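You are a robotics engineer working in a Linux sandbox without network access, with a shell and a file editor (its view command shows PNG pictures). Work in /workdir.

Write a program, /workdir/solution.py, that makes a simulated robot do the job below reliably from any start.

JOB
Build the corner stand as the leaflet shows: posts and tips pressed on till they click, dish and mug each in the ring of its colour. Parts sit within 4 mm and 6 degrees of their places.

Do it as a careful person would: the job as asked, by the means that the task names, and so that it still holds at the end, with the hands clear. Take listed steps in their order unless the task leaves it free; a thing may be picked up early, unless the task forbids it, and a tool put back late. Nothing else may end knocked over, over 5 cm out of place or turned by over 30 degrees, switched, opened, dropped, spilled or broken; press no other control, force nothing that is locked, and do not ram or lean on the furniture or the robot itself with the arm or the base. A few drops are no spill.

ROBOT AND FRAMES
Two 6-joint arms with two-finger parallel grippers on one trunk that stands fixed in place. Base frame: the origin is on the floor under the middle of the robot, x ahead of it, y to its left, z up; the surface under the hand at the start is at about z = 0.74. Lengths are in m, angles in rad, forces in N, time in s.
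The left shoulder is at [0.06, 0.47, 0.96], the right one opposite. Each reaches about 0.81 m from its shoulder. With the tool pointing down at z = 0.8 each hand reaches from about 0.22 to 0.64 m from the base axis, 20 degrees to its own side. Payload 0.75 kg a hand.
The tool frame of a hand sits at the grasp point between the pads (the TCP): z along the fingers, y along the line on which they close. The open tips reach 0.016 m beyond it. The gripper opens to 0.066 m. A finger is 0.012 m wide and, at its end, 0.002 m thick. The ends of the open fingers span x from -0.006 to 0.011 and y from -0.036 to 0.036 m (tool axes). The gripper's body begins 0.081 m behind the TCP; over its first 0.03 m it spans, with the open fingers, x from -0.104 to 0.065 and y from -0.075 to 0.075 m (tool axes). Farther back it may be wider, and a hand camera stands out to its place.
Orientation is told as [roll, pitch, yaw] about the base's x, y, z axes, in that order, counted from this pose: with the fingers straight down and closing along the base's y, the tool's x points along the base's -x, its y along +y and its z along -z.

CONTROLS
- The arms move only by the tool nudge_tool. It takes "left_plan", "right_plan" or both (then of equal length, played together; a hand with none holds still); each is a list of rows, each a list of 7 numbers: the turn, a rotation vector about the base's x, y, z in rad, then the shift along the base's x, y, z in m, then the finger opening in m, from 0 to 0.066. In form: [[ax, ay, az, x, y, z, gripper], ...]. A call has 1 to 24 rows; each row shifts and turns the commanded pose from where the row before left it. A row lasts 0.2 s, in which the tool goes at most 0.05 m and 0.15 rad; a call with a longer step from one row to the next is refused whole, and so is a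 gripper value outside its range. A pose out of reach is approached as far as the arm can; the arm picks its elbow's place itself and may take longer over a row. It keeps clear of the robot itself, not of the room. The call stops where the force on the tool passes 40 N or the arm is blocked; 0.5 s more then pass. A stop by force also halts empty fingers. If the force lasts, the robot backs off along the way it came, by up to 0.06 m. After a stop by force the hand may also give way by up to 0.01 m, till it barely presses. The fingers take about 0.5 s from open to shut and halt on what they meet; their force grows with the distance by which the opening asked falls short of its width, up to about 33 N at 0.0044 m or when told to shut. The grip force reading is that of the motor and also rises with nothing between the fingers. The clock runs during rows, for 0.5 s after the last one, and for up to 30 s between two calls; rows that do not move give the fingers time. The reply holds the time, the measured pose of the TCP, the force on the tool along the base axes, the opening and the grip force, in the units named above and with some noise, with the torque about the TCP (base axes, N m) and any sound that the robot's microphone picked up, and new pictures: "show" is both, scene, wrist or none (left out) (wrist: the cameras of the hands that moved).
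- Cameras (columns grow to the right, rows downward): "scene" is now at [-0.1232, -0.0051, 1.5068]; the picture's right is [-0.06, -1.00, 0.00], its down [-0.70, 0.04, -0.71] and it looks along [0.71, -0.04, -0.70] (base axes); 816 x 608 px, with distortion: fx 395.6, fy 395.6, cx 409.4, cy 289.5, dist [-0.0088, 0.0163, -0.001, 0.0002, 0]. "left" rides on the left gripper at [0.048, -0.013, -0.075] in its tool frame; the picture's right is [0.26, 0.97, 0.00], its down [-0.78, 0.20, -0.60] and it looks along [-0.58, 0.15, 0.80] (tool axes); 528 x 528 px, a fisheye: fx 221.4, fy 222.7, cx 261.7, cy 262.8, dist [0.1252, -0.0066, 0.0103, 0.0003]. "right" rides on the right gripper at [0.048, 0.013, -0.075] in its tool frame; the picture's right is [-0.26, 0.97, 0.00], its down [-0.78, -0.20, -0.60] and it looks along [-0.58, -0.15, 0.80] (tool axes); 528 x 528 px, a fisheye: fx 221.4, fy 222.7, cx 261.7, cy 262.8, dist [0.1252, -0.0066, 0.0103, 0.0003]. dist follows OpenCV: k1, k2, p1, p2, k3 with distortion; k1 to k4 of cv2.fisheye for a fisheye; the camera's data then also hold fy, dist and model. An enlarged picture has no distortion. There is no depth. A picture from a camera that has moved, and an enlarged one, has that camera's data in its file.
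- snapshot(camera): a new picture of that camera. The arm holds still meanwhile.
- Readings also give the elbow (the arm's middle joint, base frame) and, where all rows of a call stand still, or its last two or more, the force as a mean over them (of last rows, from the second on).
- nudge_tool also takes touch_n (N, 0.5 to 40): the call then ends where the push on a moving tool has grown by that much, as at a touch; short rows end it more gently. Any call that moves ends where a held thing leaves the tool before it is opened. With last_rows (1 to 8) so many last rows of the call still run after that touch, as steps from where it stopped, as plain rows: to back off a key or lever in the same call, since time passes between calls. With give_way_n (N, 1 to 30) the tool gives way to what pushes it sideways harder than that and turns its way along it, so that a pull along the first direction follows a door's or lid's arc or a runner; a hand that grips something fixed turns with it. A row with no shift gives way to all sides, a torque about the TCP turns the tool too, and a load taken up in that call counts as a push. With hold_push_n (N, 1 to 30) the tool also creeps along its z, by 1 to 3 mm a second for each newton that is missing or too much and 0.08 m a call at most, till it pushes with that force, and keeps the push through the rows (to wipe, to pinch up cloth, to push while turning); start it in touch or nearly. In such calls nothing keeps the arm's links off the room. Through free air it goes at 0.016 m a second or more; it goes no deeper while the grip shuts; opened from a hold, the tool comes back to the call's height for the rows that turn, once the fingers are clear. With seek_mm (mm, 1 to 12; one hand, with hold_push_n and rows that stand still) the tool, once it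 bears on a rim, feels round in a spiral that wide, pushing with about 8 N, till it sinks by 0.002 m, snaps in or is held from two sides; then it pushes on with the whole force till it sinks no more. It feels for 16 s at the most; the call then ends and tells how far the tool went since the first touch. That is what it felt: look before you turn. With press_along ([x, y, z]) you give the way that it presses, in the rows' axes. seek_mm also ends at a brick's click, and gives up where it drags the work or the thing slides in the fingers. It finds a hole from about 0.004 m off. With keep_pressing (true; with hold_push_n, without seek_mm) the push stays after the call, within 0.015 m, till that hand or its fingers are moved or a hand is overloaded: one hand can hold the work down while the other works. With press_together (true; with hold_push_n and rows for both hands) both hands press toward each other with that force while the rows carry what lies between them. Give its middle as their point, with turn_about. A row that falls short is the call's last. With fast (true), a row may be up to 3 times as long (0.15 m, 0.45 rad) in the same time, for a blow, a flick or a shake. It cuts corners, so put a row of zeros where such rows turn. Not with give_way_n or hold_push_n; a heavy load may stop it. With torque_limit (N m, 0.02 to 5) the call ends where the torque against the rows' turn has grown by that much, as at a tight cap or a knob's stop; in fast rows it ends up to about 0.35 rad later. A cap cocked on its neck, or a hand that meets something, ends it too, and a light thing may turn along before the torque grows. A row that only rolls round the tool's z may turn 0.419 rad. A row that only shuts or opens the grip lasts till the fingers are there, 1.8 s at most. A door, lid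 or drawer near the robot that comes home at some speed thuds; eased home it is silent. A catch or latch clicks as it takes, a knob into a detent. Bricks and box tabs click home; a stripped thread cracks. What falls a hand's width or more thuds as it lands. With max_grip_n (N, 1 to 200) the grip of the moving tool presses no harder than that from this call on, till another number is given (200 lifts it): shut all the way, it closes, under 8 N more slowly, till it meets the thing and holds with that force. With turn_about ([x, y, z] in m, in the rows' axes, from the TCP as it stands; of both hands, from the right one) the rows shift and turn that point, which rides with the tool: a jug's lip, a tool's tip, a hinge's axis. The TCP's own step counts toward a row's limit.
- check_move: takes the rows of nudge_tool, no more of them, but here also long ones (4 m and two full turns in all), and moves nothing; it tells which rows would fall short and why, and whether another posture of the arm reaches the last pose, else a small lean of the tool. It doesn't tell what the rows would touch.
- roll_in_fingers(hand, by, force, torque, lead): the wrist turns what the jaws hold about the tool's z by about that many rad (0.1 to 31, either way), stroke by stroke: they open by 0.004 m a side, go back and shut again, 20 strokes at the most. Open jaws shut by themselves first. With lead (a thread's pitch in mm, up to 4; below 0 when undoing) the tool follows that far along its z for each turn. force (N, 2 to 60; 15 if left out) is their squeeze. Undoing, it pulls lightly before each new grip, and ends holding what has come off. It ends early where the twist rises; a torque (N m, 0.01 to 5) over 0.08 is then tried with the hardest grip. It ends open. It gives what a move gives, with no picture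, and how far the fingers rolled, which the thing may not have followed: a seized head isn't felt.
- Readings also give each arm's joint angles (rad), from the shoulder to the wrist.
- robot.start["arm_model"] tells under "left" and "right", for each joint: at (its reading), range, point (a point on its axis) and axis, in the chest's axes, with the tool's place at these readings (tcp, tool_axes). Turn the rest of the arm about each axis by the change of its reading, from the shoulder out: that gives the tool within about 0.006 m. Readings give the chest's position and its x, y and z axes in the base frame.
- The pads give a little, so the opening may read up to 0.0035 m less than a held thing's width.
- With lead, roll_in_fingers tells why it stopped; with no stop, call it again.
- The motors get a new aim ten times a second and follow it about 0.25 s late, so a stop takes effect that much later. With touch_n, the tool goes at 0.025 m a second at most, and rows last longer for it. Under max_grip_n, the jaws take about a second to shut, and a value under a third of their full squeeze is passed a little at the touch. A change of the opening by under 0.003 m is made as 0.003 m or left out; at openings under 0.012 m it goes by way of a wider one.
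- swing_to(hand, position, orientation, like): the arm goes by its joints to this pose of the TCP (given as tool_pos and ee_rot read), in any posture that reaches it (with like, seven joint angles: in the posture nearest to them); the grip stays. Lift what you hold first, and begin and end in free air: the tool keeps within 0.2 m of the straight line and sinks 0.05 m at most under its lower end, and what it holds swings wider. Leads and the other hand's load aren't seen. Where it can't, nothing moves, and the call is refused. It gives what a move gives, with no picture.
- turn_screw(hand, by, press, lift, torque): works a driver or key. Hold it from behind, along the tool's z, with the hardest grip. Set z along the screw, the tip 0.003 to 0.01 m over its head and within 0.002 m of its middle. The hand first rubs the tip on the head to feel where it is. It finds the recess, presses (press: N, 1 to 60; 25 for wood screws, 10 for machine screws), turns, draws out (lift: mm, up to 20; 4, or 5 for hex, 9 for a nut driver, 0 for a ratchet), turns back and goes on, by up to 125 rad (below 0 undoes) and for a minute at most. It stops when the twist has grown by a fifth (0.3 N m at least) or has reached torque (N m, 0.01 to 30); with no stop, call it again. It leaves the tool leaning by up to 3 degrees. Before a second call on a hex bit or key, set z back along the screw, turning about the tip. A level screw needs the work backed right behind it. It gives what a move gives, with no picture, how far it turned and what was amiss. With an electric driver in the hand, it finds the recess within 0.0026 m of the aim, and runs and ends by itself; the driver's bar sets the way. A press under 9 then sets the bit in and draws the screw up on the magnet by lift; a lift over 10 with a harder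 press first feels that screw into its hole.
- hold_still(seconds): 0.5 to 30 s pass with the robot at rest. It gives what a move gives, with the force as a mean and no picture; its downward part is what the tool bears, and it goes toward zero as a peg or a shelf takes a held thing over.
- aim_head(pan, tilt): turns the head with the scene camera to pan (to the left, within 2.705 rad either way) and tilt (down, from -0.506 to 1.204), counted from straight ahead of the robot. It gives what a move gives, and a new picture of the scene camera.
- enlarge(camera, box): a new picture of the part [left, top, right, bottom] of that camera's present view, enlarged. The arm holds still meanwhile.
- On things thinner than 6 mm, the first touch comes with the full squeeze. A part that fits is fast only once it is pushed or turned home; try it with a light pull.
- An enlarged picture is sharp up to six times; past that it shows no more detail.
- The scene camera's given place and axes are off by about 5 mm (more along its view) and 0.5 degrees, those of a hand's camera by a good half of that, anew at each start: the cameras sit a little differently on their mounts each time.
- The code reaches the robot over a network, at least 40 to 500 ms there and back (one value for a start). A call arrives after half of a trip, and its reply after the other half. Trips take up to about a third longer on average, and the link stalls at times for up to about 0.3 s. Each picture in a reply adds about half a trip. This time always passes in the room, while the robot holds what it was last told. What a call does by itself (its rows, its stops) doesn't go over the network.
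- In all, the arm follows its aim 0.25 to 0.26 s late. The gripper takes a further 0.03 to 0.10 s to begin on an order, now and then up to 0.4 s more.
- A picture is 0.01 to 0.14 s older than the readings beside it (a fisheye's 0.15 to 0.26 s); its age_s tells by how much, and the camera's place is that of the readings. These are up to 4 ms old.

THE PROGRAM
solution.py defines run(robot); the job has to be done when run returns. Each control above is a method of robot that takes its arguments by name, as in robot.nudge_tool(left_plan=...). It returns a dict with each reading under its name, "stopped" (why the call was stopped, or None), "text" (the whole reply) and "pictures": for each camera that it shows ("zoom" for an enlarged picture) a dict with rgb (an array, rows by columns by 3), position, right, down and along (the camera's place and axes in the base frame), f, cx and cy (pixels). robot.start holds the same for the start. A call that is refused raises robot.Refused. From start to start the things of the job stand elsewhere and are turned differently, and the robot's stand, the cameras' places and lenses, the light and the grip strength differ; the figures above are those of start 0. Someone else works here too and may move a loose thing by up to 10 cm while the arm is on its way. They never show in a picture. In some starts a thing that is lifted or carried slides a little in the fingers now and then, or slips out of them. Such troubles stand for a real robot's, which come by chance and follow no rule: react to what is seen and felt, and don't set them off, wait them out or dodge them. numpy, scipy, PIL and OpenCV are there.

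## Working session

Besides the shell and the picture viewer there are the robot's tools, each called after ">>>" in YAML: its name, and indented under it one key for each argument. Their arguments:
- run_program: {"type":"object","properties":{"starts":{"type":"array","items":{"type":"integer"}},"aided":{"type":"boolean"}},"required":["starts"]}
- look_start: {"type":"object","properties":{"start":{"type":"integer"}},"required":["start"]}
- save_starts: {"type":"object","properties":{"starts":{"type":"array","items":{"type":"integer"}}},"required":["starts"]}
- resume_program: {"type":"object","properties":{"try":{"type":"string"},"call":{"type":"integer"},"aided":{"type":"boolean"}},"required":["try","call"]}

Start 0 reads:
time: 0.0
left_tool_pos: [0.351, -0.0041, 0.9534]
left_ee_rot: [0.014, 0.012, -0.005]
left_ft_force: [0.3, 0.3, -1.4]
left_torque: [0.03, -0.03, 0.03]
left_finger_gap: 0.0659
left_gripper_force: 0.2
left_joint angles: [1.019, 0.833, 0.0, 0.62, 0.003, 1.707, 1.012]
left_elbow: [0.1969, 0.247, 1.118]
right_tool_pos: [0.4106, -0.3916, 1.0502]
right_ee_rot: [-0.004, 0.012, 0.002]
right_ft_force: [0.2, -0.3, -0.3]
right_torque: [0.0, 0.03, 0.0]
right_finger_gap: 0.0659
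right_gripper_force: 0.1
right_joint angles: [0.222, 0.009, 0.0, 1.593, -0.002, 1.553, 0.218]
right_elbow: [0.121, -0.456, 1.259]
chest position: [-0.0001, 0.0, 0.9601]
chest axes: [[1.0, 0.0, 0.0], [0.0, 1.0, 0.0], [0.0, 0.0, 1.0]]
head pan, tilt: [-0.061, 0.782]
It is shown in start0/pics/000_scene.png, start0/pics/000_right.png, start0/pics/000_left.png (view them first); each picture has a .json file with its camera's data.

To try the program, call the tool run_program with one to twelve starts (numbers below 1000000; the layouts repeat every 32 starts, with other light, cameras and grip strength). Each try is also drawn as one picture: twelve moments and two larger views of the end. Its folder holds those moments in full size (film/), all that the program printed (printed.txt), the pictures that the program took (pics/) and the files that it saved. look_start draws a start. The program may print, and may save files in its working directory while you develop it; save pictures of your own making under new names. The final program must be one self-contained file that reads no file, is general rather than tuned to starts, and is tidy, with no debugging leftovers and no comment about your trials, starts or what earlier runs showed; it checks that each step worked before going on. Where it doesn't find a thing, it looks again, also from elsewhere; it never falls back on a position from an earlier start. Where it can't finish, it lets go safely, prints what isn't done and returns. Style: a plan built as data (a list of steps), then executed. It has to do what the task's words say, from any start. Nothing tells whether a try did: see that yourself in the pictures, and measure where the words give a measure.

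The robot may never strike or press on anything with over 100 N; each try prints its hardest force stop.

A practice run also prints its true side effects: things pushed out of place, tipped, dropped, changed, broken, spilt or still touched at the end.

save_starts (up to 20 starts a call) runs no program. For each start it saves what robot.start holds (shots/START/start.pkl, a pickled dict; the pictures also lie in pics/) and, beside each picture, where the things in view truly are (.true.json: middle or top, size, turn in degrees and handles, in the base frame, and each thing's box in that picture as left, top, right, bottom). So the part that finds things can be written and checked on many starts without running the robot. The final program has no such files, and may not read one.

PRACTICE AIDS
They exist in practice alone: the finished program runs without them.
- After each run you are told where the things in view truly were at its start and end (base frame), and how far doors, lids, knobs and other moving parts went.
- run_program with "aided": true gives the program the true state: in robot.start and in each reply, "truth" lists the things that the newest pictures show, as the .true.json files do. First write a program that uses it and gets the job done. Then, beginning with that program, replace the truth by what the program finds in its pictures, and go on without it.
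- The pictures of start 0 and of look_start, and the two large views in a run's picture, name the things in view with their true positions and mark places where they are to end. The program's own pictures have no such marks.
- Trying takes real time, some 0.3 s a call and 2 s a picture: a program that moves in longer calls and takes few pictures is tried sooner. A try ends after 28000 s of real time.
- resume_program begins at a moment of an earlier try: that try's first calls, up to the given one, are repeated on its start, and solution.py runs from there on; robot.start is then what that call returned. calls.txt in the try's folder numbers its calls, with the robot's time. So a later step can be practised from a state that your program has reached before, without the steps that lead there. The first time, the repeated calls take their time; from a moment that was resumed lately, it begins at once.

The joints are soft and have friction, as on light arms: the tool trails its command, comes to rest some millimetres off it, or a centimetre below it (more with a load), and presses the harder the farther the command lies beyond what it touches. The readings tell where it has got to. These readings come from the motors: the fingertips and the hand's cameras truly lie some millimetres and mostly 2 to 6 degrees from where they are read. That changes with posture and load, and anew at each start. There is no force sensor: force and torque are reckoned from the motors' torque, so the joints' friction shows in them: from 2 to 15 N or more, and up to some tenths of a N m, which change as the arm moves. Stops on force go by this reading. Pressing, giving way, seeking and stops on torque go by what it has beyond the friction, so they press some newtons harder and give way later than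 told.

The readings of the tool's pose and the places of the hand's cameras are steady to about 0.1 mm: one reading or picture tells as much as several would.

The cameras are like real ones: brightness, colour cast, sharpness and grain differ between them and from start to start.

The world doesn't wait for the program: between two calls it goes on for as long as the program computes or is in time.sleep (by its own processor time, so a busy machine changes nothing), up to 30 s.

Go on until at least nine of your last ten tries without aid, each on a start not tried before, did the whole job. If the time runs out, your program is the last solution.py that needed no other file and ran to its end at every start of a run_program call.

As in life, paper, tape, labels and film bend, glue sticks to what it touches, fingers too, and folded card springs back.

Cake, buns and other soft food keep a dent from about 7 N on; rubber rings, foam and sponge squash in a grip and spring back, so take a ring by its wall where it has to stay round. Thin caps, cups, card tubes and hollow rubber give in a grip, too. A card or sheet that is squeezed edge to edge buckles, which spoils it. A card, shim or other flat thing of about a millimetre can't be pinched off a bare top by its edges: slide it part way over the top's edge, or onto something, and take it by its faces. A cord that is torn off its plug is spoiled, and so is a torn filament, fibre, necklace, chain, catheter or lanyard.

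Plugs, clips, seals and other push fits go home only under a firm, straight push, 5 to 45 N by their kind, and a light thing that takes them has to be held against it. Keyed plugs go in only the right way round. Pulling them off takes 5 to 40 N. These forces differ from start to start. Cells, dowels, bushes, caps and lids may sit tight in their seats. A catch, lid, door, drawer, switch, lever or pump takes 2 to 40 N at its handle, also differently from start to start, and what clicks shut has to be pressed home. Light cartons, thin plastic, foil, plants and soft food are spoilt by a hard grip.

```bash
cd /workdir; ls -laR . | head -50; for f in start0/pics/*.json; do echo $f; cat $f; echo; done; nproc; free -g; python3 -c "import cv2, scipy, numpy; print(cv2.__version__, scipy.__version__, numpy.__version__)"
```

```text
.:
total 16
drwxr-xr-x  4 agent agent 4096 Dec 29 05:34 .
drwxr-xr-x 22 root  root  4096 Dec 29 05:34 ..
drwxr-xr-x  2 agent agent 4096 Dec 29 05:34 pics
drwxr-xr-x  3 agent agent 4096 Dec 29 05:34 start0

./pics:
total 8
drwxr-xr-x 2 agent agent 4096 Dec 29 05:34 .
drwxr-xr-x 4 agent agent 4096 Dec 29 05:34 ..

./start0:
total 12
drwxr-xr-x 3 agent agent 4096 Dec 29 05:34 .
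drwxr-xr-x 4 agent agent 4096 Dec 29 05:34 ..
drwxr-xr-x 2 agent agent 4096 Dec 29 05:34 pics

./start0/pics:
total 1396
drwxr-xr-x 2 agent agent   4096 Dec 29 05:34 .
drwxr-xr-x 3 agent agent   4096 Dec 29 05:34 ..
-rw-r--r-- 1 agent agent    274 Jan  1  1970 000_left.json
-rw-r--r-- 1 agent agent 351138 Jan  1  1970 000_left.png
-rw-r--r-- 1 agent agent    277 Jan  1  1970 000_right.json
-rw-r--r-- 1 agent agent 370659 Jan  1  1970 000_right.png
-rw-r--r-- 1 agent agent    278 Jan  1  1970 000_scene.json
-rw-r--r-- 1 agent agent 680766 Jan  1  1970 000_scene.png
start0/pics/000_left.json
{"position": [0.3033, -0.018, 1.0294], "right": [-0.2501, 0.9681, 0.0154], "down": [0.7841, 0.1933, 0.5897], "along": [0.5679, 0.1596, -0.8074], "f": 221.4, "cx": 261.7, "cy": 262.8, "fy": 222.7, "dist": [0.1252, -0.0066, 0.0103, 0.0003], "model": "fisheye", "age_s": 0.229}
start0/pics/000_right.json
{"position": [0.3633, -0.3786, 1.1257], "right": [0.2533, 0.9674, -0.0091], "down": [0.7843, -0.1997, 0.5875], "along": [0.5664, -0.1559, -0.8093], "f": 221.4, "cx": 261.7, "cy": 262.8, "fy": 222.7, "dist": [0.1252, -0.0066, 0.0103, 0.0003], "model": "fisheye", "age_s": 0.215}
start0/pics/000_scene.json
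{"position": [-0.1232, -0.0051, 1.5068], "right": [-0.0604, -0.9982, 0.0], "down": [-0.7037, 0.0426, -0.7092], "along": [0.7079, -0.0428, -0.705], "f": 395.6, "cx": 409.4, "cy": 289.5, "fy": 395.6, "dist": [-0.0088, 0.0163, -0.001, 0.0002, 0], "model": "radial", "age_s": 0.108}
2
               total        used        free      shared  buff/cache   available
Mem:               3           0           3           0           0           3
Swap:              0           0           0
4.12.0 1.16.1 2.3.5
```

View /workdir/start0/pics/000_scene.png

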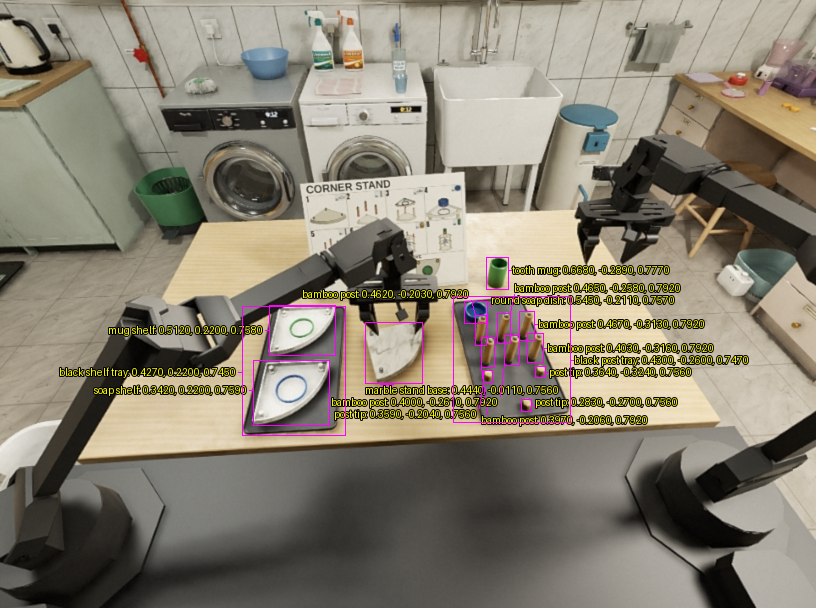

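View /workdir/start0/pics/000_left.png

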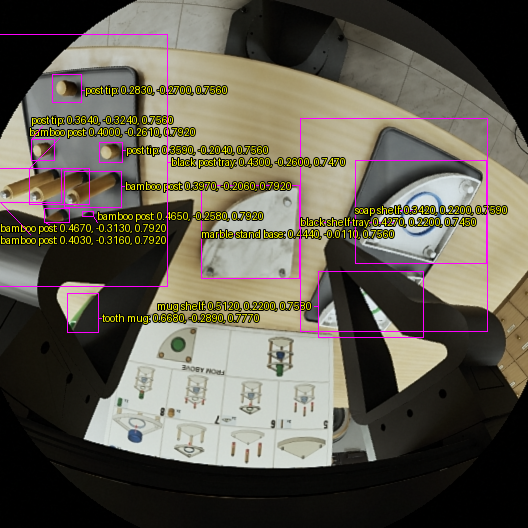

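View /workdir/start0/pics/000_right.png

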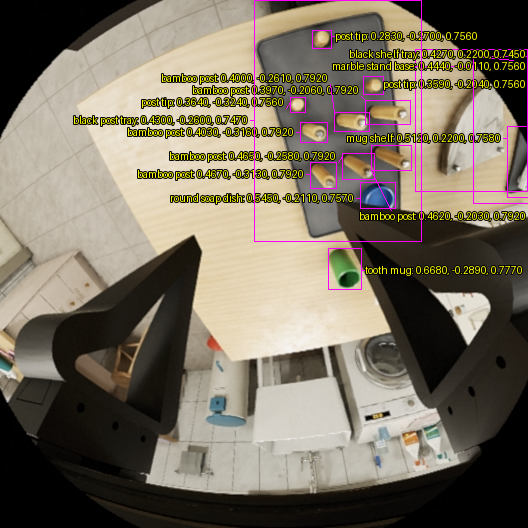

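>>> save_starts:
  starts: [0,1,2,3,4,5,6,7,8,9,10,11,12,13,14,15]

```text
shots/0: start.pkl, pics/000_scene.true.json, pics/000_right.true.json, pics/000_left.true.json
shots/1: start.pkl, pics/000_scene.true.json, pics/000_right.true.json, pics/000_left.true.json
shots/2: start.pkl, pics/000_scene.true.json, pics/000_right.true.json, pics/000_left.true.json
shots/3: start.pkl, pics/000_scene.true.json, pics/000_right.true.json, pics/000_left.true.json
shots/4: start.pkl, pics/000_scene.true.json, pics/000_right.true.json, pics/000_left.true.json
shots/5: start.pkl, pics/000_scene.true.json, pics/000_right.true.json, pics/000_left.true.json
shots/6: start.pkl, pics/000_scene.true.json, pics/000_right.true.json, pics/000_left.true.json
shots/7: start.pkl, pics/000_scene.true.json, pics/000_right.true.json, pics/000_left.true.json
shots/8: start.pkl, pics/000_scene.true.json, pics/000_right.true.json, pics/000_left.true.json
shots/9: start.pkl, pics/000_scene.true.json, pics/000_right.true.json, pics/000_left.true.json
shots/10: start.pkl, pics/000_scene.true.json, pics/000_right.true.json, pics/000_left.true.json
shots/11: start.pkl, pics/000_scene.true.json, pics/000_right.true.json, pics/000_left.true.json
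shots/12: start.pkl, pics/000_scene.true.json, pics/000_right.true.json, pics/000_left.true.json
shots/13: start.pkl, pics/000_scene.true.json, pics/000_right.true.json, pics/000_left.true.json
shots/14: start.pkl, pics/000_scene.true.json, pics/000_right.true.json, pics/000_left.true.json
shots/15: start.pkl, pics/000_scene.true.json, pics/000_right.true.json, pics/000_left.true.json
```

>>> look_start:
  start: 1

```text
time: 0.0
left_tool_pos: [0.3396, 0.096, 1.0183]
left_ee_rot: [0.012, 0.011, -0.004]
left_ft_force: [-0.3, -0.9, -0.1]
left_torque: [0.01, -0.04, 0.02]
left_finger_gap: 0.066
left_gripper_force: 0.1
left_joint angles: [0.929, 0.394, 0.0, 1.164, 0.002, 1.6, 0.925]
left_elbow: [0.1621, 0.3339, 1.2138]
right_tool_pos: [0.3585, -0.2124, 0.9955]
right_ee_rot: [-0.007, 0.012, 0.004]
right_ft_force: [0.5, -0.6, -0.2]
right_torque: [-0.03, -0.01, -0.02]
right_finger_gap: 0.066
right_gripper_force: 0.1
right_joint angles: [0.71, 0.145, 0.0, 1.604, 0.003, 1.408, 0.707]
right_elbow: [0.137, -0.4031, 1.248]
chest position: [-0.0001, 0.0001, 0.9601]
chest axes: [[1.0, 0.0, 0.0], [0.0, 1.0, 0.0], [0.0, 0.0, 1.0]]
head pan, tilt: [0.094, 0.791]
pictures: runs/002_start1/pics/000_scene.png, runs/002_start1/pics/000_right.png, runs/002_start1/pics/000_left.png
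```

```bash
cd /workdir; ls -R shots/0 runs; cat shots/0/pics/000_scene.true.json; python3 -c "
import pickle
s=pickle.load(open('shots/0/start.pkl','rb'))
for k,v in s.items():
    if k=='pictures':
        for c,p in v.items(): print(c,{a:(b if a!='rgb' else b.shape) for a,b in p.items()})
    else: print(k,':',v)
"
```

```text
runs:
002_start1

runs/002_start1:
pics

runs/002_start1/pics:
000_left.json
000_left.png
000_right.json
000_right.png
000_scene.json
000_scene.png

shots/0:
pics
start.pkl

shots/0/pics:
000_left.json
000_left.png
000_left.true.json
000_right.json
000_right.png
000_right.true.json
000_scene.json
000_scene.png
000_scene.true.json
{"time_s": 0.0, "things": [{"name": "marble stand base", "centre": [0.444, -0.011, 0.756], "size": [0.14, 0.14, 0.032], "yaw": -78.0, "tilt": 0, "foot_top_z": [0.74, 0.772], "box": [365, 322, 422, 383]}, {"name": "soap shelf", "centre": [0.342, 0.22, 0.759], "size": [0.14, 0.14, 0.029], "yaw": -90.0, "tilt": 0, "foot_top_z": [0.745, 0.774], "box": [253, 360, 329, 425]}, {"name": "mug shelf", "centre": [0.512, 0.22, 0.758], "size": [0.14, 0.14, 0.026], "yaw": -90.0, "tilt": 0, "foot_top_z": [0.745, 0.771], "box": [269, 305, 335, 355]}, {"name": "round soap dish", "centre": [0.545, -0.211, 0.757], "size": [0.056, 0.056, 0.024], "yaw": -87.0, "tilt": 0, "foot_top_z": [0.745, 0.769], "box": [464, 301, 487, 323]}, {"name": "tooth mug", "centre": [0.668, -0.289, 0.777], "size": [0.048, 0.048, 0.075], "yaw": -143.0, "tilt": 0, "foot_top_z": [0.74, 0.815], "box": [486, 257, 508, 289]}, {"name": "bamboo post", "centre": [0.462, -0.203, 0.792], "size": [0.018, 0.018, 0.094], "yaw": -87.0, "tilt": 0, "foot_top_z": [0.745, 0.839], "box": [475, 315, 486, 345]}, {"name": "bamboo post", "centre": [0.465, -0.258, 0.792], "size": [0.018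, 0.018, 0.094], "yaw": -87.0, "tilt": 0, "foot_top_z": [0.745, 0.839], "box": [497, 313, 510, 343]}, {"name": "bamboo post", "centre": [0.467, -0.313, 0.792], "size": [0.018, 0.018, 0.094], "yaw": -87.0, "tilt": 0, "foot_top_z": [0.745, 0.839], "box": [519, 311, 534, 340]}, {"name": "bamboo post", "centre": [0.397, -0.206, 0.792], "size": [0.018, 0.018, 0.094], "yaw": -87.0, "tilt": 0, "foot_top_z": [0.745, 0.839], "box": [481, 337, 494, 367]}, {"name": "bamboo post", "centre": [0.4, -0.261, 0.792], "size": [0.018, 0.018, 0.094], "yaw": -87.0, "tilt": 0, "foot_top_z": [0.745, 0.839], "box": [504, 335, 519, 365]}, {"name": "bamboo post", "centre": [0.403, -0.316, 0.792], "size": [0.018, 0.018, 0.094], "yaw": -87.0, "tilt": 0, "foot_top_z": [0.745, 0.839], "box": [527, 333, 543, 362]}, {"name": "post tip", "centre": [0.283, -0.27, 0.756], "size": [0.02, 0.02, 0.022], "yaw": -163.0, "tilt": 0, "foot_top_z": [0.745, 0.767], "box": [521, 399, 531, 411]}, {"name": "post tip", "centre": [0.359, -0.204, 0.756], "size": [0.02, 0.02, 0.022], "yaw": 147.0, "tilt": 0, "foot_top_z": [0.745, 0.767], "box": [483, 370, 492, 382]}, {"name": "post tip", "centre": [0.364, -0.324, 0.756], "size": [0.02, 0.02, 0.022], "yaw": 146.0, "tilt": 0, "foot_top_z": [0.745, 0.767], "box": [535, 366, 545, 377]}, {"name": "black shelf tray", "centre": [0.427, 0.22, 0.745], "size": [0.19, 0.34, 0.011], "yaw": -90.0, "tilt": 0, "foot_top_z": [0.74, 0.751], "box": [242, 306, 345, 435]}, {"name": "black post tray", "centre": [0.43, -0.26, 0.747], "size": [0.19, 0.34, 0.014], "yaw": -87.0, "tilt": 0, "foot_top_z": [0.74, 0.754], "box": [453, 296, 570, 422]}]}stopped : None
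text : time: 0.0
left_tool_pos: [0.351, -0.0041, 0.9534]
left_ee_rot: [0.014, 0.012, -0.005]
left_ft_force: [0.3, 0.3, -1.4]
left_torque: [0.03, -0.03, 0.03]
left_finger_gap: 0.0659
left_gripper_force: 0.2
left_joint angles: [1.019, 0.833, 0.0, 0.62, 0.003, 1.707, 1.012]
left_elbow: [0.1969, 0.247, 1.118]
right_tool_pos: [0.4106, -0.3916, 1.0502]
right_ee_rot: [-0.004, 0.012, 0.002]
right_ft_force: [0.2, -0.3, -0.3]
right_torque: [0.0, 0.03, 0.0]
right_finger_gap: 0.0659
right_gripper_force: 0.1
right_joint angles: [0.222, 0.009, 0.0, 1.593, -0.002, 1.553, 0.218]
right_elbow: [0.121, -0.456, 1.259]
chest position: [-0.0001, 0.0, 0.9601]
chest axes: [[1.0, 0.0, 0.0], [0.0, 1.0, 0.0], [0.0, 0.0, 1.0]]
head pan, tilt: [-0.061, 0.782]
time : 0.0
left_tool_pos : [0.351, -0.0041, 0.9534]
left_ee_rot : [0.014, 0.012, -0.005]
left_ft_force : [0.3, 0.3, -1.4]
left_torque : [0.03, -0.03, 0.03]
left_finger_gap : 0.0659
left_gripper_force : 0.2
left_joint angles : [1.019, 0.833, 0.0, 0.62, 0.003, 1.707, 1.012]
left_elbow : [0.1969, 0.247, 1.118]
right_tool_pos : [0.4106, -0.3916, 1.0502]
right_ee_rot : [-0.004, 0.012, 0.002]
right_ft_force : [0.2, -0.3, -0.3]
right_torque : [0.0, 0.03, 0.0]
right_finger_gap : 0.0659
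right_gripper_force : 0.1
right_joint angles : [0.222, 0.009, 0.0, 1.593, -0.002, 1.553, 0.218]
right_elbow : [0.121, -0.456, 1.259]
chest position : [-0.0001, 0.0, 0.9601]
chest axes : [[1.0, 0.0, 0.0], [0.0, 1.0, 0.0], [0.0, 0.0, 1.0]]
head pan, tilt : [-0.061, 0.782]
scene {'position': array([-0.1232, -0.0051,  1.5068]), 'right': array([-0.0604, -0.9982,  0.    ]), 'down': array([-0.7037,  0.0426, -0.7092]), 'along': array([ 0.7079, -0.0428, -0.705 ]), 'f': 395.6, 'cx': 409.4, 'cy': 289.5, 'fy': 395.6, 'dist': array([-0.0088,  0.0163, -0.001 ,  0.0002,  0.    ]), 'model': 'radial', 'age_s': 0.108, 'rgb': (608, 816, 3)}
right {'position': array([ 0.3633, -0.3786,  1.1257]), 'right': array([ 0.2533,  0.9674, -0.0091]), 'down': array([ 0.7843, -0.1997,  0.5875]), 'along': array([ 0.5664, -0.1559, -0.8093]), 'f': 221.4, 'cx': 261.7, 'cy': 262.8, 'fy': 222.7, 'dist': array([ 0.1252, -0.0066,  0.0103,  0.0003]), 'model': 'fisheye', 'age_s': 0.215, 'rgb': (528, 528, 3)}
left {'position': array([ 0.3033, -0.018 ,  1.0294]), 'right': array([-0.2501,  0.9681,  0.0154]), 'down': array([0.7841, 0.1933, 0.5897]), 'along': array([ 0.5679,  0.1596, -0.8074]), 'f': 221.4, 'cx': 261.7, 'cy': 262.8, 'fy': 222.7, 'dist': array([ 0.1252, -0.0066,  0.0103,  0.0003]), 'model': 'fisheye', 'age_s': 0.229, 'rgb': (528, 528, 3)}
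arm_model : {'left': {'at': [1.01927, 0.83287, 0.0, 0.62012, 0.00297, 1.70746, 1.01281], 'range': [[-3.05433, 3.05433], [-1.81514, 1.22173], [0.0, 0.0], [0.03491, 3.10669], [-3.05433, 3.05433], [-1.8326, 2.19911], [-3.05433, 3.05433]], 'point': [[0.06, 0.47, -0.0481], [0.06, 0.47, 0.0], [0.06, 0.47, 0.0], [0.1973, 0.2468, 0.1578], [0.3013, 0.0776, 0.1813], [0.3534, -0.0069, 0.193], [0.3521, -0.0054, 0.0883]], 'axis': [[0.0, 0.0, -1.0], [0.8518, 0.5239, 0.0], [0.0, 0.0, 0.0], [0.8518, 0.5239, 0.0], [-0.5203, 0.8459, -0.1175], [0.852, 0.5236, -0.003], [0.0125, -0.0146, 0.9998]], 'slides': [False, False, False, False, False, False, False], 'tcp': [0.3509, -0.004, -0.0067], 'tool_axes': [[-0.9999, 0.006, 0.0118], [0.0061, 0.9999, 0.0145], [-0.0117, 0.0146, -0.9998]]}, 'right': {'at': [0.22131, 0.00942, 0.0, 1.59331, -0.00122, 1.55317, 0.21834], 'range': [[-3.05433, 3.05433], [-1.81514, 1.22173], [0.0, 0.0], [0.03491, 3.10669], [-3.05433, 3.05433], [-1.8326, 2.19911], [-3.05433, 3.05433]], 'point': [[0.06, -0.47, -0.048], [0.06, -0.47, 0.0], [0.06, -0.47, 0.0], [0.1208, -0.4563, 0.2994], [0.3159, -0.4125, 0.2931], [0.4134, -0.3905, 0.2899], [0.4119, -0.391, 0.1852]], 'axis': [[0.0, 0.0, 1.0], [-0.2194, 0.9756, 0.0], [0.0, 0.0, 0.0], [-0.2194, 0.9756, 0.0], [0.9751, 0.2193, -0.0318], [-0.2195, 0.9756, -0.0012], [-0.0136, -0.0043, -0.9999]], 'slides': [False, False, False, False, False, False, False], 'tcp': [0.4107, -0.3914, 0.0902], 'tool_axes': [[-0.9999, -0.0021, 0.0129], [-0.0022, 1.0, -0.0043], [-0.0129, -0.0043, -0.9999]]}}
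```

View /workdir/runs/002_start1/pics/000_scene.png

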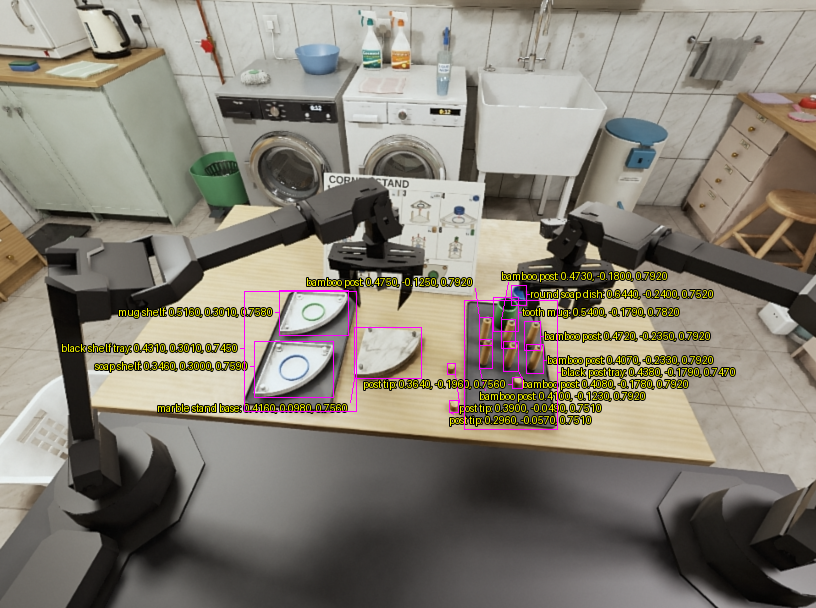

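>>> save_starts:
  starts: [16,17,18,19,20,21,22,23,24,25,26,27,28,29,30,31]

```text
shots/16: start.pkl, pics/000_scene.true.json, pics/000_right.true.json, pics/000_left.true.json
shots/17: start.pkl, pics/000_scene.true.json, pics/000_right.true.json, pics/000_left.true.json
shots/18: start.pkl, pics/000_scene.true.json, pics/000_right.true.json, pics/000_left.true.json
shots/19: start.pkl, pics/000_scene.true.json, pics/000_right.true.json, pics/000_left.true.json
shots/20: start.pkl, pics/000_scene.true.json, pics/000_right.true.json, pics/000_left.true.json
shots/21: start.pkl, pics/000_scene.true.json, pics/000_right.true.json, pics/000_left.true.json
shots/22: start.pkl, pics/000_scene.true.json, pics/000_right.true.json, pics/000_left.true.json
shots/23: start.pkl, pics/000_scene.true.json, pics/000_right.true.json, pics/000_left.true.json
shots/24: start.pkl, pics/000_scene.true.json, pics/000_right.true.json, pics/000_left.true.json
shots/25: start.pkl, pics/000_scene.true.json, pics/000_right.true.json, pics/000_left.true.json
shots/26: start.pkl, pics/000_scene.true.json, pics/000_right.true.json, pics/000_left.true.json
shots/27: start.pkl, pics/000_scene.true.json, pics/000_right.true.json, pics/000_left.true.json
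shots/28: start.pkl, pics/000_scene.true.json, pics/000_right.true.json, pics/000_left.true.json
shots/29: start.pkl, pics/000_scene.true.json, pics/000_right.true.json, pics/000_left.true.json
shots/30: start.pkl, pics/000_scene.true.json, pics/000_right.true.json, pics/000_left.true.json
shots/31: start.pkl, pics/000_scene.true.json, pics/000_right.true.json, pics/000_left.true.json
```

```bash
cd /workdir; cat > solution.py <<'EOF'
import numpy as np
from PIL import Image
def run(robot):
    s = robot.start
    # raise & move the arms out of view
    for hand, tgt in (("left", [0.30, 0.42, 1.05]), ("right", [0.30, -0.42, 1.05])):
        p = np.array(s[hand + "_tool_pos"]); d = np.array(tgt) - p
        n = int(np.ceil(np.linalg.norm(d) / 0.04))
        r = robot.nudge_tool(**{hand + "_plan": [[0, 0, 0, *(d / n), 0.066]] * n})
        print(r["text"])
    r = robot.snapshot(camera="scene")
    print(r["text"])
    for i, box in enumerate([[290, 160, 480, 300], [295, 170, 385, 240], [375, 165, 470, 235], [295, 225, 385, 295], [375, 225, 470, 295], [350, 305, 440, 395], [235, 295, 350, 440], [445, 245, 580, 430]]):
        r = robot.enlarge(camera="scene", box=box)
        print(r["text"])
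        print({k: (v if k != "rgb" else v.shape) for k, v in r["pictures"]["zoom"].items()})
EOF
```

```text
(no output)
```

>>> run_program:
  starts: [0]

```text
start 0: the program ran to its end; ended at 5 s after 11 calls; force stops 0; side effects: none; picture: runs/004_start0/film.png
truly, at the start (base frame, m): marble stand base middle [0.444, -0.011, 0.756], turned -78.0 degrees; soap shelf middle [0.342, 0.22, 0.759], turned -90.0 degrees; mug shelf middle [0.512, 0.22, 0.758], turned -90.0 degrees; round soap dish middle [0.545, -0.211, 0.757], turned -87.0 degrees; tooth mug middle [0.668, -0.289, 0.777], turned -143.0 degrees; bamboo post middle [0.462, -0.203, 0.792], turned -87.0 degrees; bamboo post middle [0.465, -0.258, 0.792], turned -87.0 degrees; bamboo post middle [0.467, -0.313, 0.792], turned -87.0 degrees; bamboo post middle [0.397, -0.206, 0.792], turned -87.0 degrees; bamboo post middle [0.4, -0.261, 0.792], turned -87.0 degrees; bamboo post middle [0.403, -0.316, 0.792], turned -87.0 degrees; post tip middle [0.283, -0.27, 0.756], turned -163.0 degrees; post tip middle [0.359, -0.204, 0.756], turned 147.0 degrees; post tip middle [0.364, -0.324, 0.756], turned 146.0 degrees; black shelf tray middle [0.427, 0.22, 0.745], turned -90.0 degrees; black post tray middle [0.43, -0.26, 0.747], turned -87.0 degrees
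truly, at the end (base frame, m): marble stand base middle [0.444, -0.011, 0.756], turned -78.0 degrees; soap shelf middle [0.342, 0.22, 0.759], turned -90.0 degrees; mug shelf middle [0.512, 0.22, 0.758], turned -90.0 degrees; round soap dish middle [0.545, -0.211, 0.757], turned -87.0 degrees; tooth mug middle [0.668, -0.289, 0.777], turned -143.0 degrees; bamboo post middle [0.462, -0.203, 0.792], turned -87.0 degrees; bamboo post middle [0.465, -0.258, 0.792], turned -87.0 degrees; bamboo post middle [0.467, -0.313, 0.792], turned -87.0 degrees; bamboo post middle [0.397, -0.206, 0.792], turned -87.0 degrees; bamboo post middle [0.4, -0.261, 0.792], turned -87.0 degrees; bamboo post middle [0.403, -0.316, 0.792], turned -87.0 degrees; post tip middle [0.283, -0.27, 0.756], turned -163.0 degrees; post tip middle [0.359, -0.204, 0.756], turned 147.0 degrees; post tip middle [0.364, -0.324, 0.756], turned 146.0 degrees; black post tray middle [0.43, -0.26, 0.747], turned -87.0 degrees; black shelf tray middle [0.427, 0.22, 0.745], turned -90.0 degrees
0.0, 1.0]]
head pan, tilt: [-0.061, 0.782]
taken
4.29 times; it has an f, cx and cy of its own
{'position': array([-0.1232, -0.0051,  1.5068]), 'right': array([-0.0604, -0.9982,  0.    ]), 'down': array([-0.7037,  0.0426, -0.7092]), 'along': array([ 0.7079, -0.0428, -0.705 ]), 'f': 1697.4, 'cx': 512.8, 'cy': 558.0, 'age_s': 0.091, 'rgb': (606, 816, 3)}
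8.64 times; it has an f, cx and cy of its own
{'position': array([-0.1232, -0.0051,  1.5068]), 'right': array([-0.0604, -0.9982,  0.    ]), 'down': array([-0.7037,  0.0426, -0.7092]), 'along': array([ 0.7079, -0.0428, -0.705 ]), 'f': 3419.9, 'cx': 1008.0, 'cy': 1033.2, 'age_s': 0.092, 'rgb': (606, 816, 3)}
8.59 times; it has an f, cx and cy of its own
{'position': array([-0.1232, -0.0051,  1.5068]), 'right': array([-0.0604, -0.9982,  0.    ]), 'down': array([-0.7037,  0.0426, -0.7092]), 'along': array([ 0.7079, -0.0428, -0.705 ]), 'f': 3399.4, 'cx': 295.5, 'cy': 1071.4, 'age_s': 0.115, 'rgb': (606, 816, 3)}
8.66 times; it has an f, cx and cy of its own
{'position': array([-0.1232, -0.0051,  1.5068]), 'right': array([-0.0604, -0.9982,  0.    ]), 'down': array([-0.7037,  0.0426, -0.7092]), 'along': array([ 0.7079, -0.0428, -0.705 ]), 'f': 3424.0, 'cx': 1009.1, 'cy': 557.9, 'age_s': 0.105, 'rgb': (606, 816, 3)}
8.59 times; it has an f, cx and cy of its own
{'position': array([-0.1232, -0.0051,  1.5068]), 'right': array([-0.0604, -0.9982,  0.    ]), 'down': array([-0.7037,  0.0426, -0.7092]), 'along': array([ 0.7079, -0.0428, -0.705 ]), 'f': 3399.4, 'cx': 295.5, 'cy': 556.0, 'age_s': 0.096, 'rgb': (606, 816, 3)}
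6.72 times; it has an f, cx and cy of its own
{'position': array([-0.1232, -0.0051,  1.5068]), 'right': array([-0.0604, -0.9982,  0.    ]), 'down': array([-0.7037,  0.0426, -0.7092]), 'along': array([ 0.7079, -0.0428, -0.705 ]), 'f': 2658.1, 'cx': 504.6, 'cy': -104.3, 'age_s': 0.109, 'rgb': (606, 816, 3)}
4.16 times; it has an f, cx and cy of its own
{'position': array([-0.1232, -0.0051,  1.5068]), 'right': array([-0.0604, -0.9982,  0.    ]), 'down': array([-0.7037,  0.0426, -0.7092]), 'along': array([ 0.7079, -0.0428, -0.705 ]), 'f': 1647.2, 'cx': 895.3, 'cy': -23.1, 'age_s': 0.096, 'rgb': (606, 816, 3)}
3.27 times; it has an f, cx and cy of its own
{'position': array([-0.1232, -0.0051,  1.5068]), 'right': array([-0.0604, -0.9982,  0.    ]), 'down': array([-0.7037,  0.0426, -0.7092]), 'along': array([ 0.7079, -0.0428, -0.705 ]), 'f': 1292.6, 'cx': 70.7, 'cy': 145.2, 'age_s': 0.11, 'rgb': (606, 816, 3)}
```

```bash
cd /workdir; ls -R runs/004_start0; cat runs/004_start0/calls.txt; head -60 runs/004_start0/printed.txt
```

```text
runs/004_start0:
calls.txt
film
film.png
pics
printed.txt
solution.py

runs/004_start0/film:
00_0s.png
01_0s.png
02_0s.png
03_4s.png
04_4s.png
05_4s.png
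06_4s.png
07_4s.png
08_4s.png
09_5s.png
10_5s.png
11_5s.png

runs/004_start0/pics:
000_left.json
000_left.png
000_right.json
000_right.png
000_scene.json
000_scene.png
003_scene.json
003_scene.png
004_zoom.json
004_zoom.png
005_zoom.json
005_zoom.png
006_zoom.json
006_zoom.png
007_zoom.json
007_zoom.png
008_zoom.json
008_zoom.png
009_zoom.json
009_zoom.png
010_zoom.json
010_zoom.png
011_zoom.json
011_zoom.png
1 2.8 s nudge_tool
2 3.9 s nudge_tool
3 4.0 s snapshot
4 4.1 s enlarge
5 4.2 s enlarge
6 4.3 s enlarge
7 4.3 s enlarge
8 4.4 s enlarge
9 4.5 s enlarge
10 4.6 s enlarge
11 4.7 s enlarge
time: 2.8
left_tool_pos: [0.3016, 0.4185, 1.0593]
left_ee_rot: [0.002, 0.005, -0.005]
left_ft_force: [2.9, 0.1, 1.4]
left_torque: [0.01, -0.1, -0.01]
left_finger_gap: 0.0659
left_gripper_force: 0.1
left_joint angles: [0.211, -0.365, 0.0, 1.944, -0.002, 1.569, 0.206]
left_elbow: [0.009, 0.481, 1.2611]
right_tool_pos: [0.4106, -0.3913, 1.0502]
right_ee_rot: [-0.002, 0.012, 0.002]
right_ft_force: [-0.9, 1.1, 0.7]
right_torque: [-0.04, 0.05, -0.02]
right_finger_gap: 0.0659
right_gripper_force: 0.0
right_joint angles: [0.222, 0.009, 0.0, 1.593, 0.0, 1.553, 0.218]
right_elbow: [0.121, -0.456, 1.259]
left joints allow a turn about the tool's z of: [3.142, -2.793]
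chest position: [-0.0001, 0.0, 0.9601]
chest axes: [[1.0, 0.0, 0.0], [0.0, 1.0, 0.0], [0.0, 0.0, 1.0]]
head pan, tilt: [-0.061, 0.782]
time: 3.9
left_tool_pos: [0.3011, 0.4186, 1.0593]
left_ee_rot: [-0.002, 0.009, -0.006]
left_ft_force: [2.3, -0.5, 0.0]
left_torque: [0.02, -0.09, -0.01]
left_finger_gap: 0.0659
left_gripper_force: 0.0
left_joint angles: [0.208, -0.367, 0.0, 1.944, 0.003, 1.573, 0.201]
left_elbow: [0.009, 0.481, 1.2611]
right_tool_pos: [0.306, -0.4186, 1.0539]
right_ee_rot: [0.0, 0.005, 0.002]
right_ft_force: [2.6, 0.5, 0.9]
right_torque: [0.01, -0.13, -0.03]
right_finger_gap: 0.0659
right_gripper_force: 0.1
right_joint angles: [0.206, -0.353, 0.0, 1.951, 0.0, 1.548, 0.204]
right_elbow: [0.0129, -0.4801, 1.262]
right joints allow a turn about the tool's z of: [2.793, -3.142]
chest position: [-0.0001, 0.0, 0.9601]
chest axes: [[1.0, 0.0, 0.0], [0.0, 1.0, 0.0], [0.0, 0.0, 1.0]]
head pan, tilt: [-0.061, 0.782]
taken
4.29 times; it has an f, cx and cy of its own
{'position': array([-0.1232, -0.0051,  1.5068]), 'right': array([-0.0604, -0.9982,  0.    ]), 'down': array([-0.7037,  0.0426, -0.7092]), 'along': array([ 0.7079, -0.0428, -0.705 ]), 'f': 1697.4, 'cx': 512.8, 'cy': 558.0, 'age_s': 0.091, 'rgb': (606, 816, 3)}
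8.64 times; it has an f, cx and cy of its own
{'position': array([-0.1232, -0.0051,  1.5068]), 'right': array([-0.0604, -0.9982,  0.    ]), 'down': array([-0.7037,  0.0426, -0.7092]), 'along': array([ 0.7079, -0.0428, -0.705 ]), 'f': 3419.9, 'cx': 1008.0, 'cy': 1033.2, 'age_s': 0.092, 'rgb': (606, 816, 3)}
8.59 times; it has an f, cx and cy of its own
{'position': array([-0.1232, -0.0051,  1.5068]), 'right': array([-0.0604, -0.9982,  0.    ]), 'down': array([-0.7037,  0.0426, -0.7092]), 'along': array([ 0.7079, -0.0428, -0.705 ]), 'f': 3399.4, 'cx': 295.5, 'cy': 1071.4, 'age_s': 0.115, 'rgb': (606, 816, 3)}
8.66 times; it has an f, cx and cy of its own
{'position': array([-0.1232, -0.0051,  1.5068]), 'right': array([-0.0604, -0.9982,  0.    ]), 'down': array([-0.7037,  0.0426, -0.7092]), 'along': array([ 0.7079, -0.0428, -0.705 ]), 'f': 3424.0, 'cx': 1009.1, 'cy': 557.9, 'age_s': 0.105, 'rgb': (606, 816, 3)}
8.59 times; it has an f, cx and cy of its own
{'position': array([-0.1232, -0.0051,  1.5068]), 'right': array([-0.0604, -0.9982,  0.    ]), 'down': array([-0.7037,  0.0426, -0.7092]), 'along': array([ 0.7079, -0.0428, -0.705 ]), 'f': 3399.4, 'cx': 295.5, 'cy': 556.0, 'age_s': 0.096, 'rgb': (606, 816, 3)}
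6.72 times; it has an f, cx and cy of its own
{'position': array([-0.1232, -0.0051,  1.5068]), 'right': array([-0.0604, -0.9982,  0.    ]), 'down': array([-0.7037,  0.0426, -0.7092]), 'along': array([ 0.7079, -0.0428, -0.705 ]), 'f': 2658.1, 'cx': 504.6, 'cy': -104.3, 'age_s': 0.109, 'rgb': (606, 816, 3)}
4.16 times; it has an f, cx and cy of its own
{'position': array([-0.1232, -0.0051,  1.5068]), 'right': array([-0.0604, -0.9982,  0.    ]), 'down': array([-0.7037,  0.0426, -0.7092]), 'along': array([ 0.7079, -0.0428, -0.705 ]), 'f': 1647.2, 'cx': 895.3, 'cy': -23.1, 'age_s': 0.096, 'rgb': (606, 816, 3)}
3.27 times; it has an f, cx and cy of its own
{'position': array([-0.1232, -0.0051,  1.5068]), 'right': array([-0.0604, -0.9982,  0.    ]), 'down': array([-0.7037,  0.0426, -0.7092]), 'along': array([ 0.7079, -0.0428, -0.705 ]), 'f': 1292.6, 'cx': 70.7, 'cy': 145.2, 'age_s': 0.11, 'rgb': (606, 816, 3)}
```

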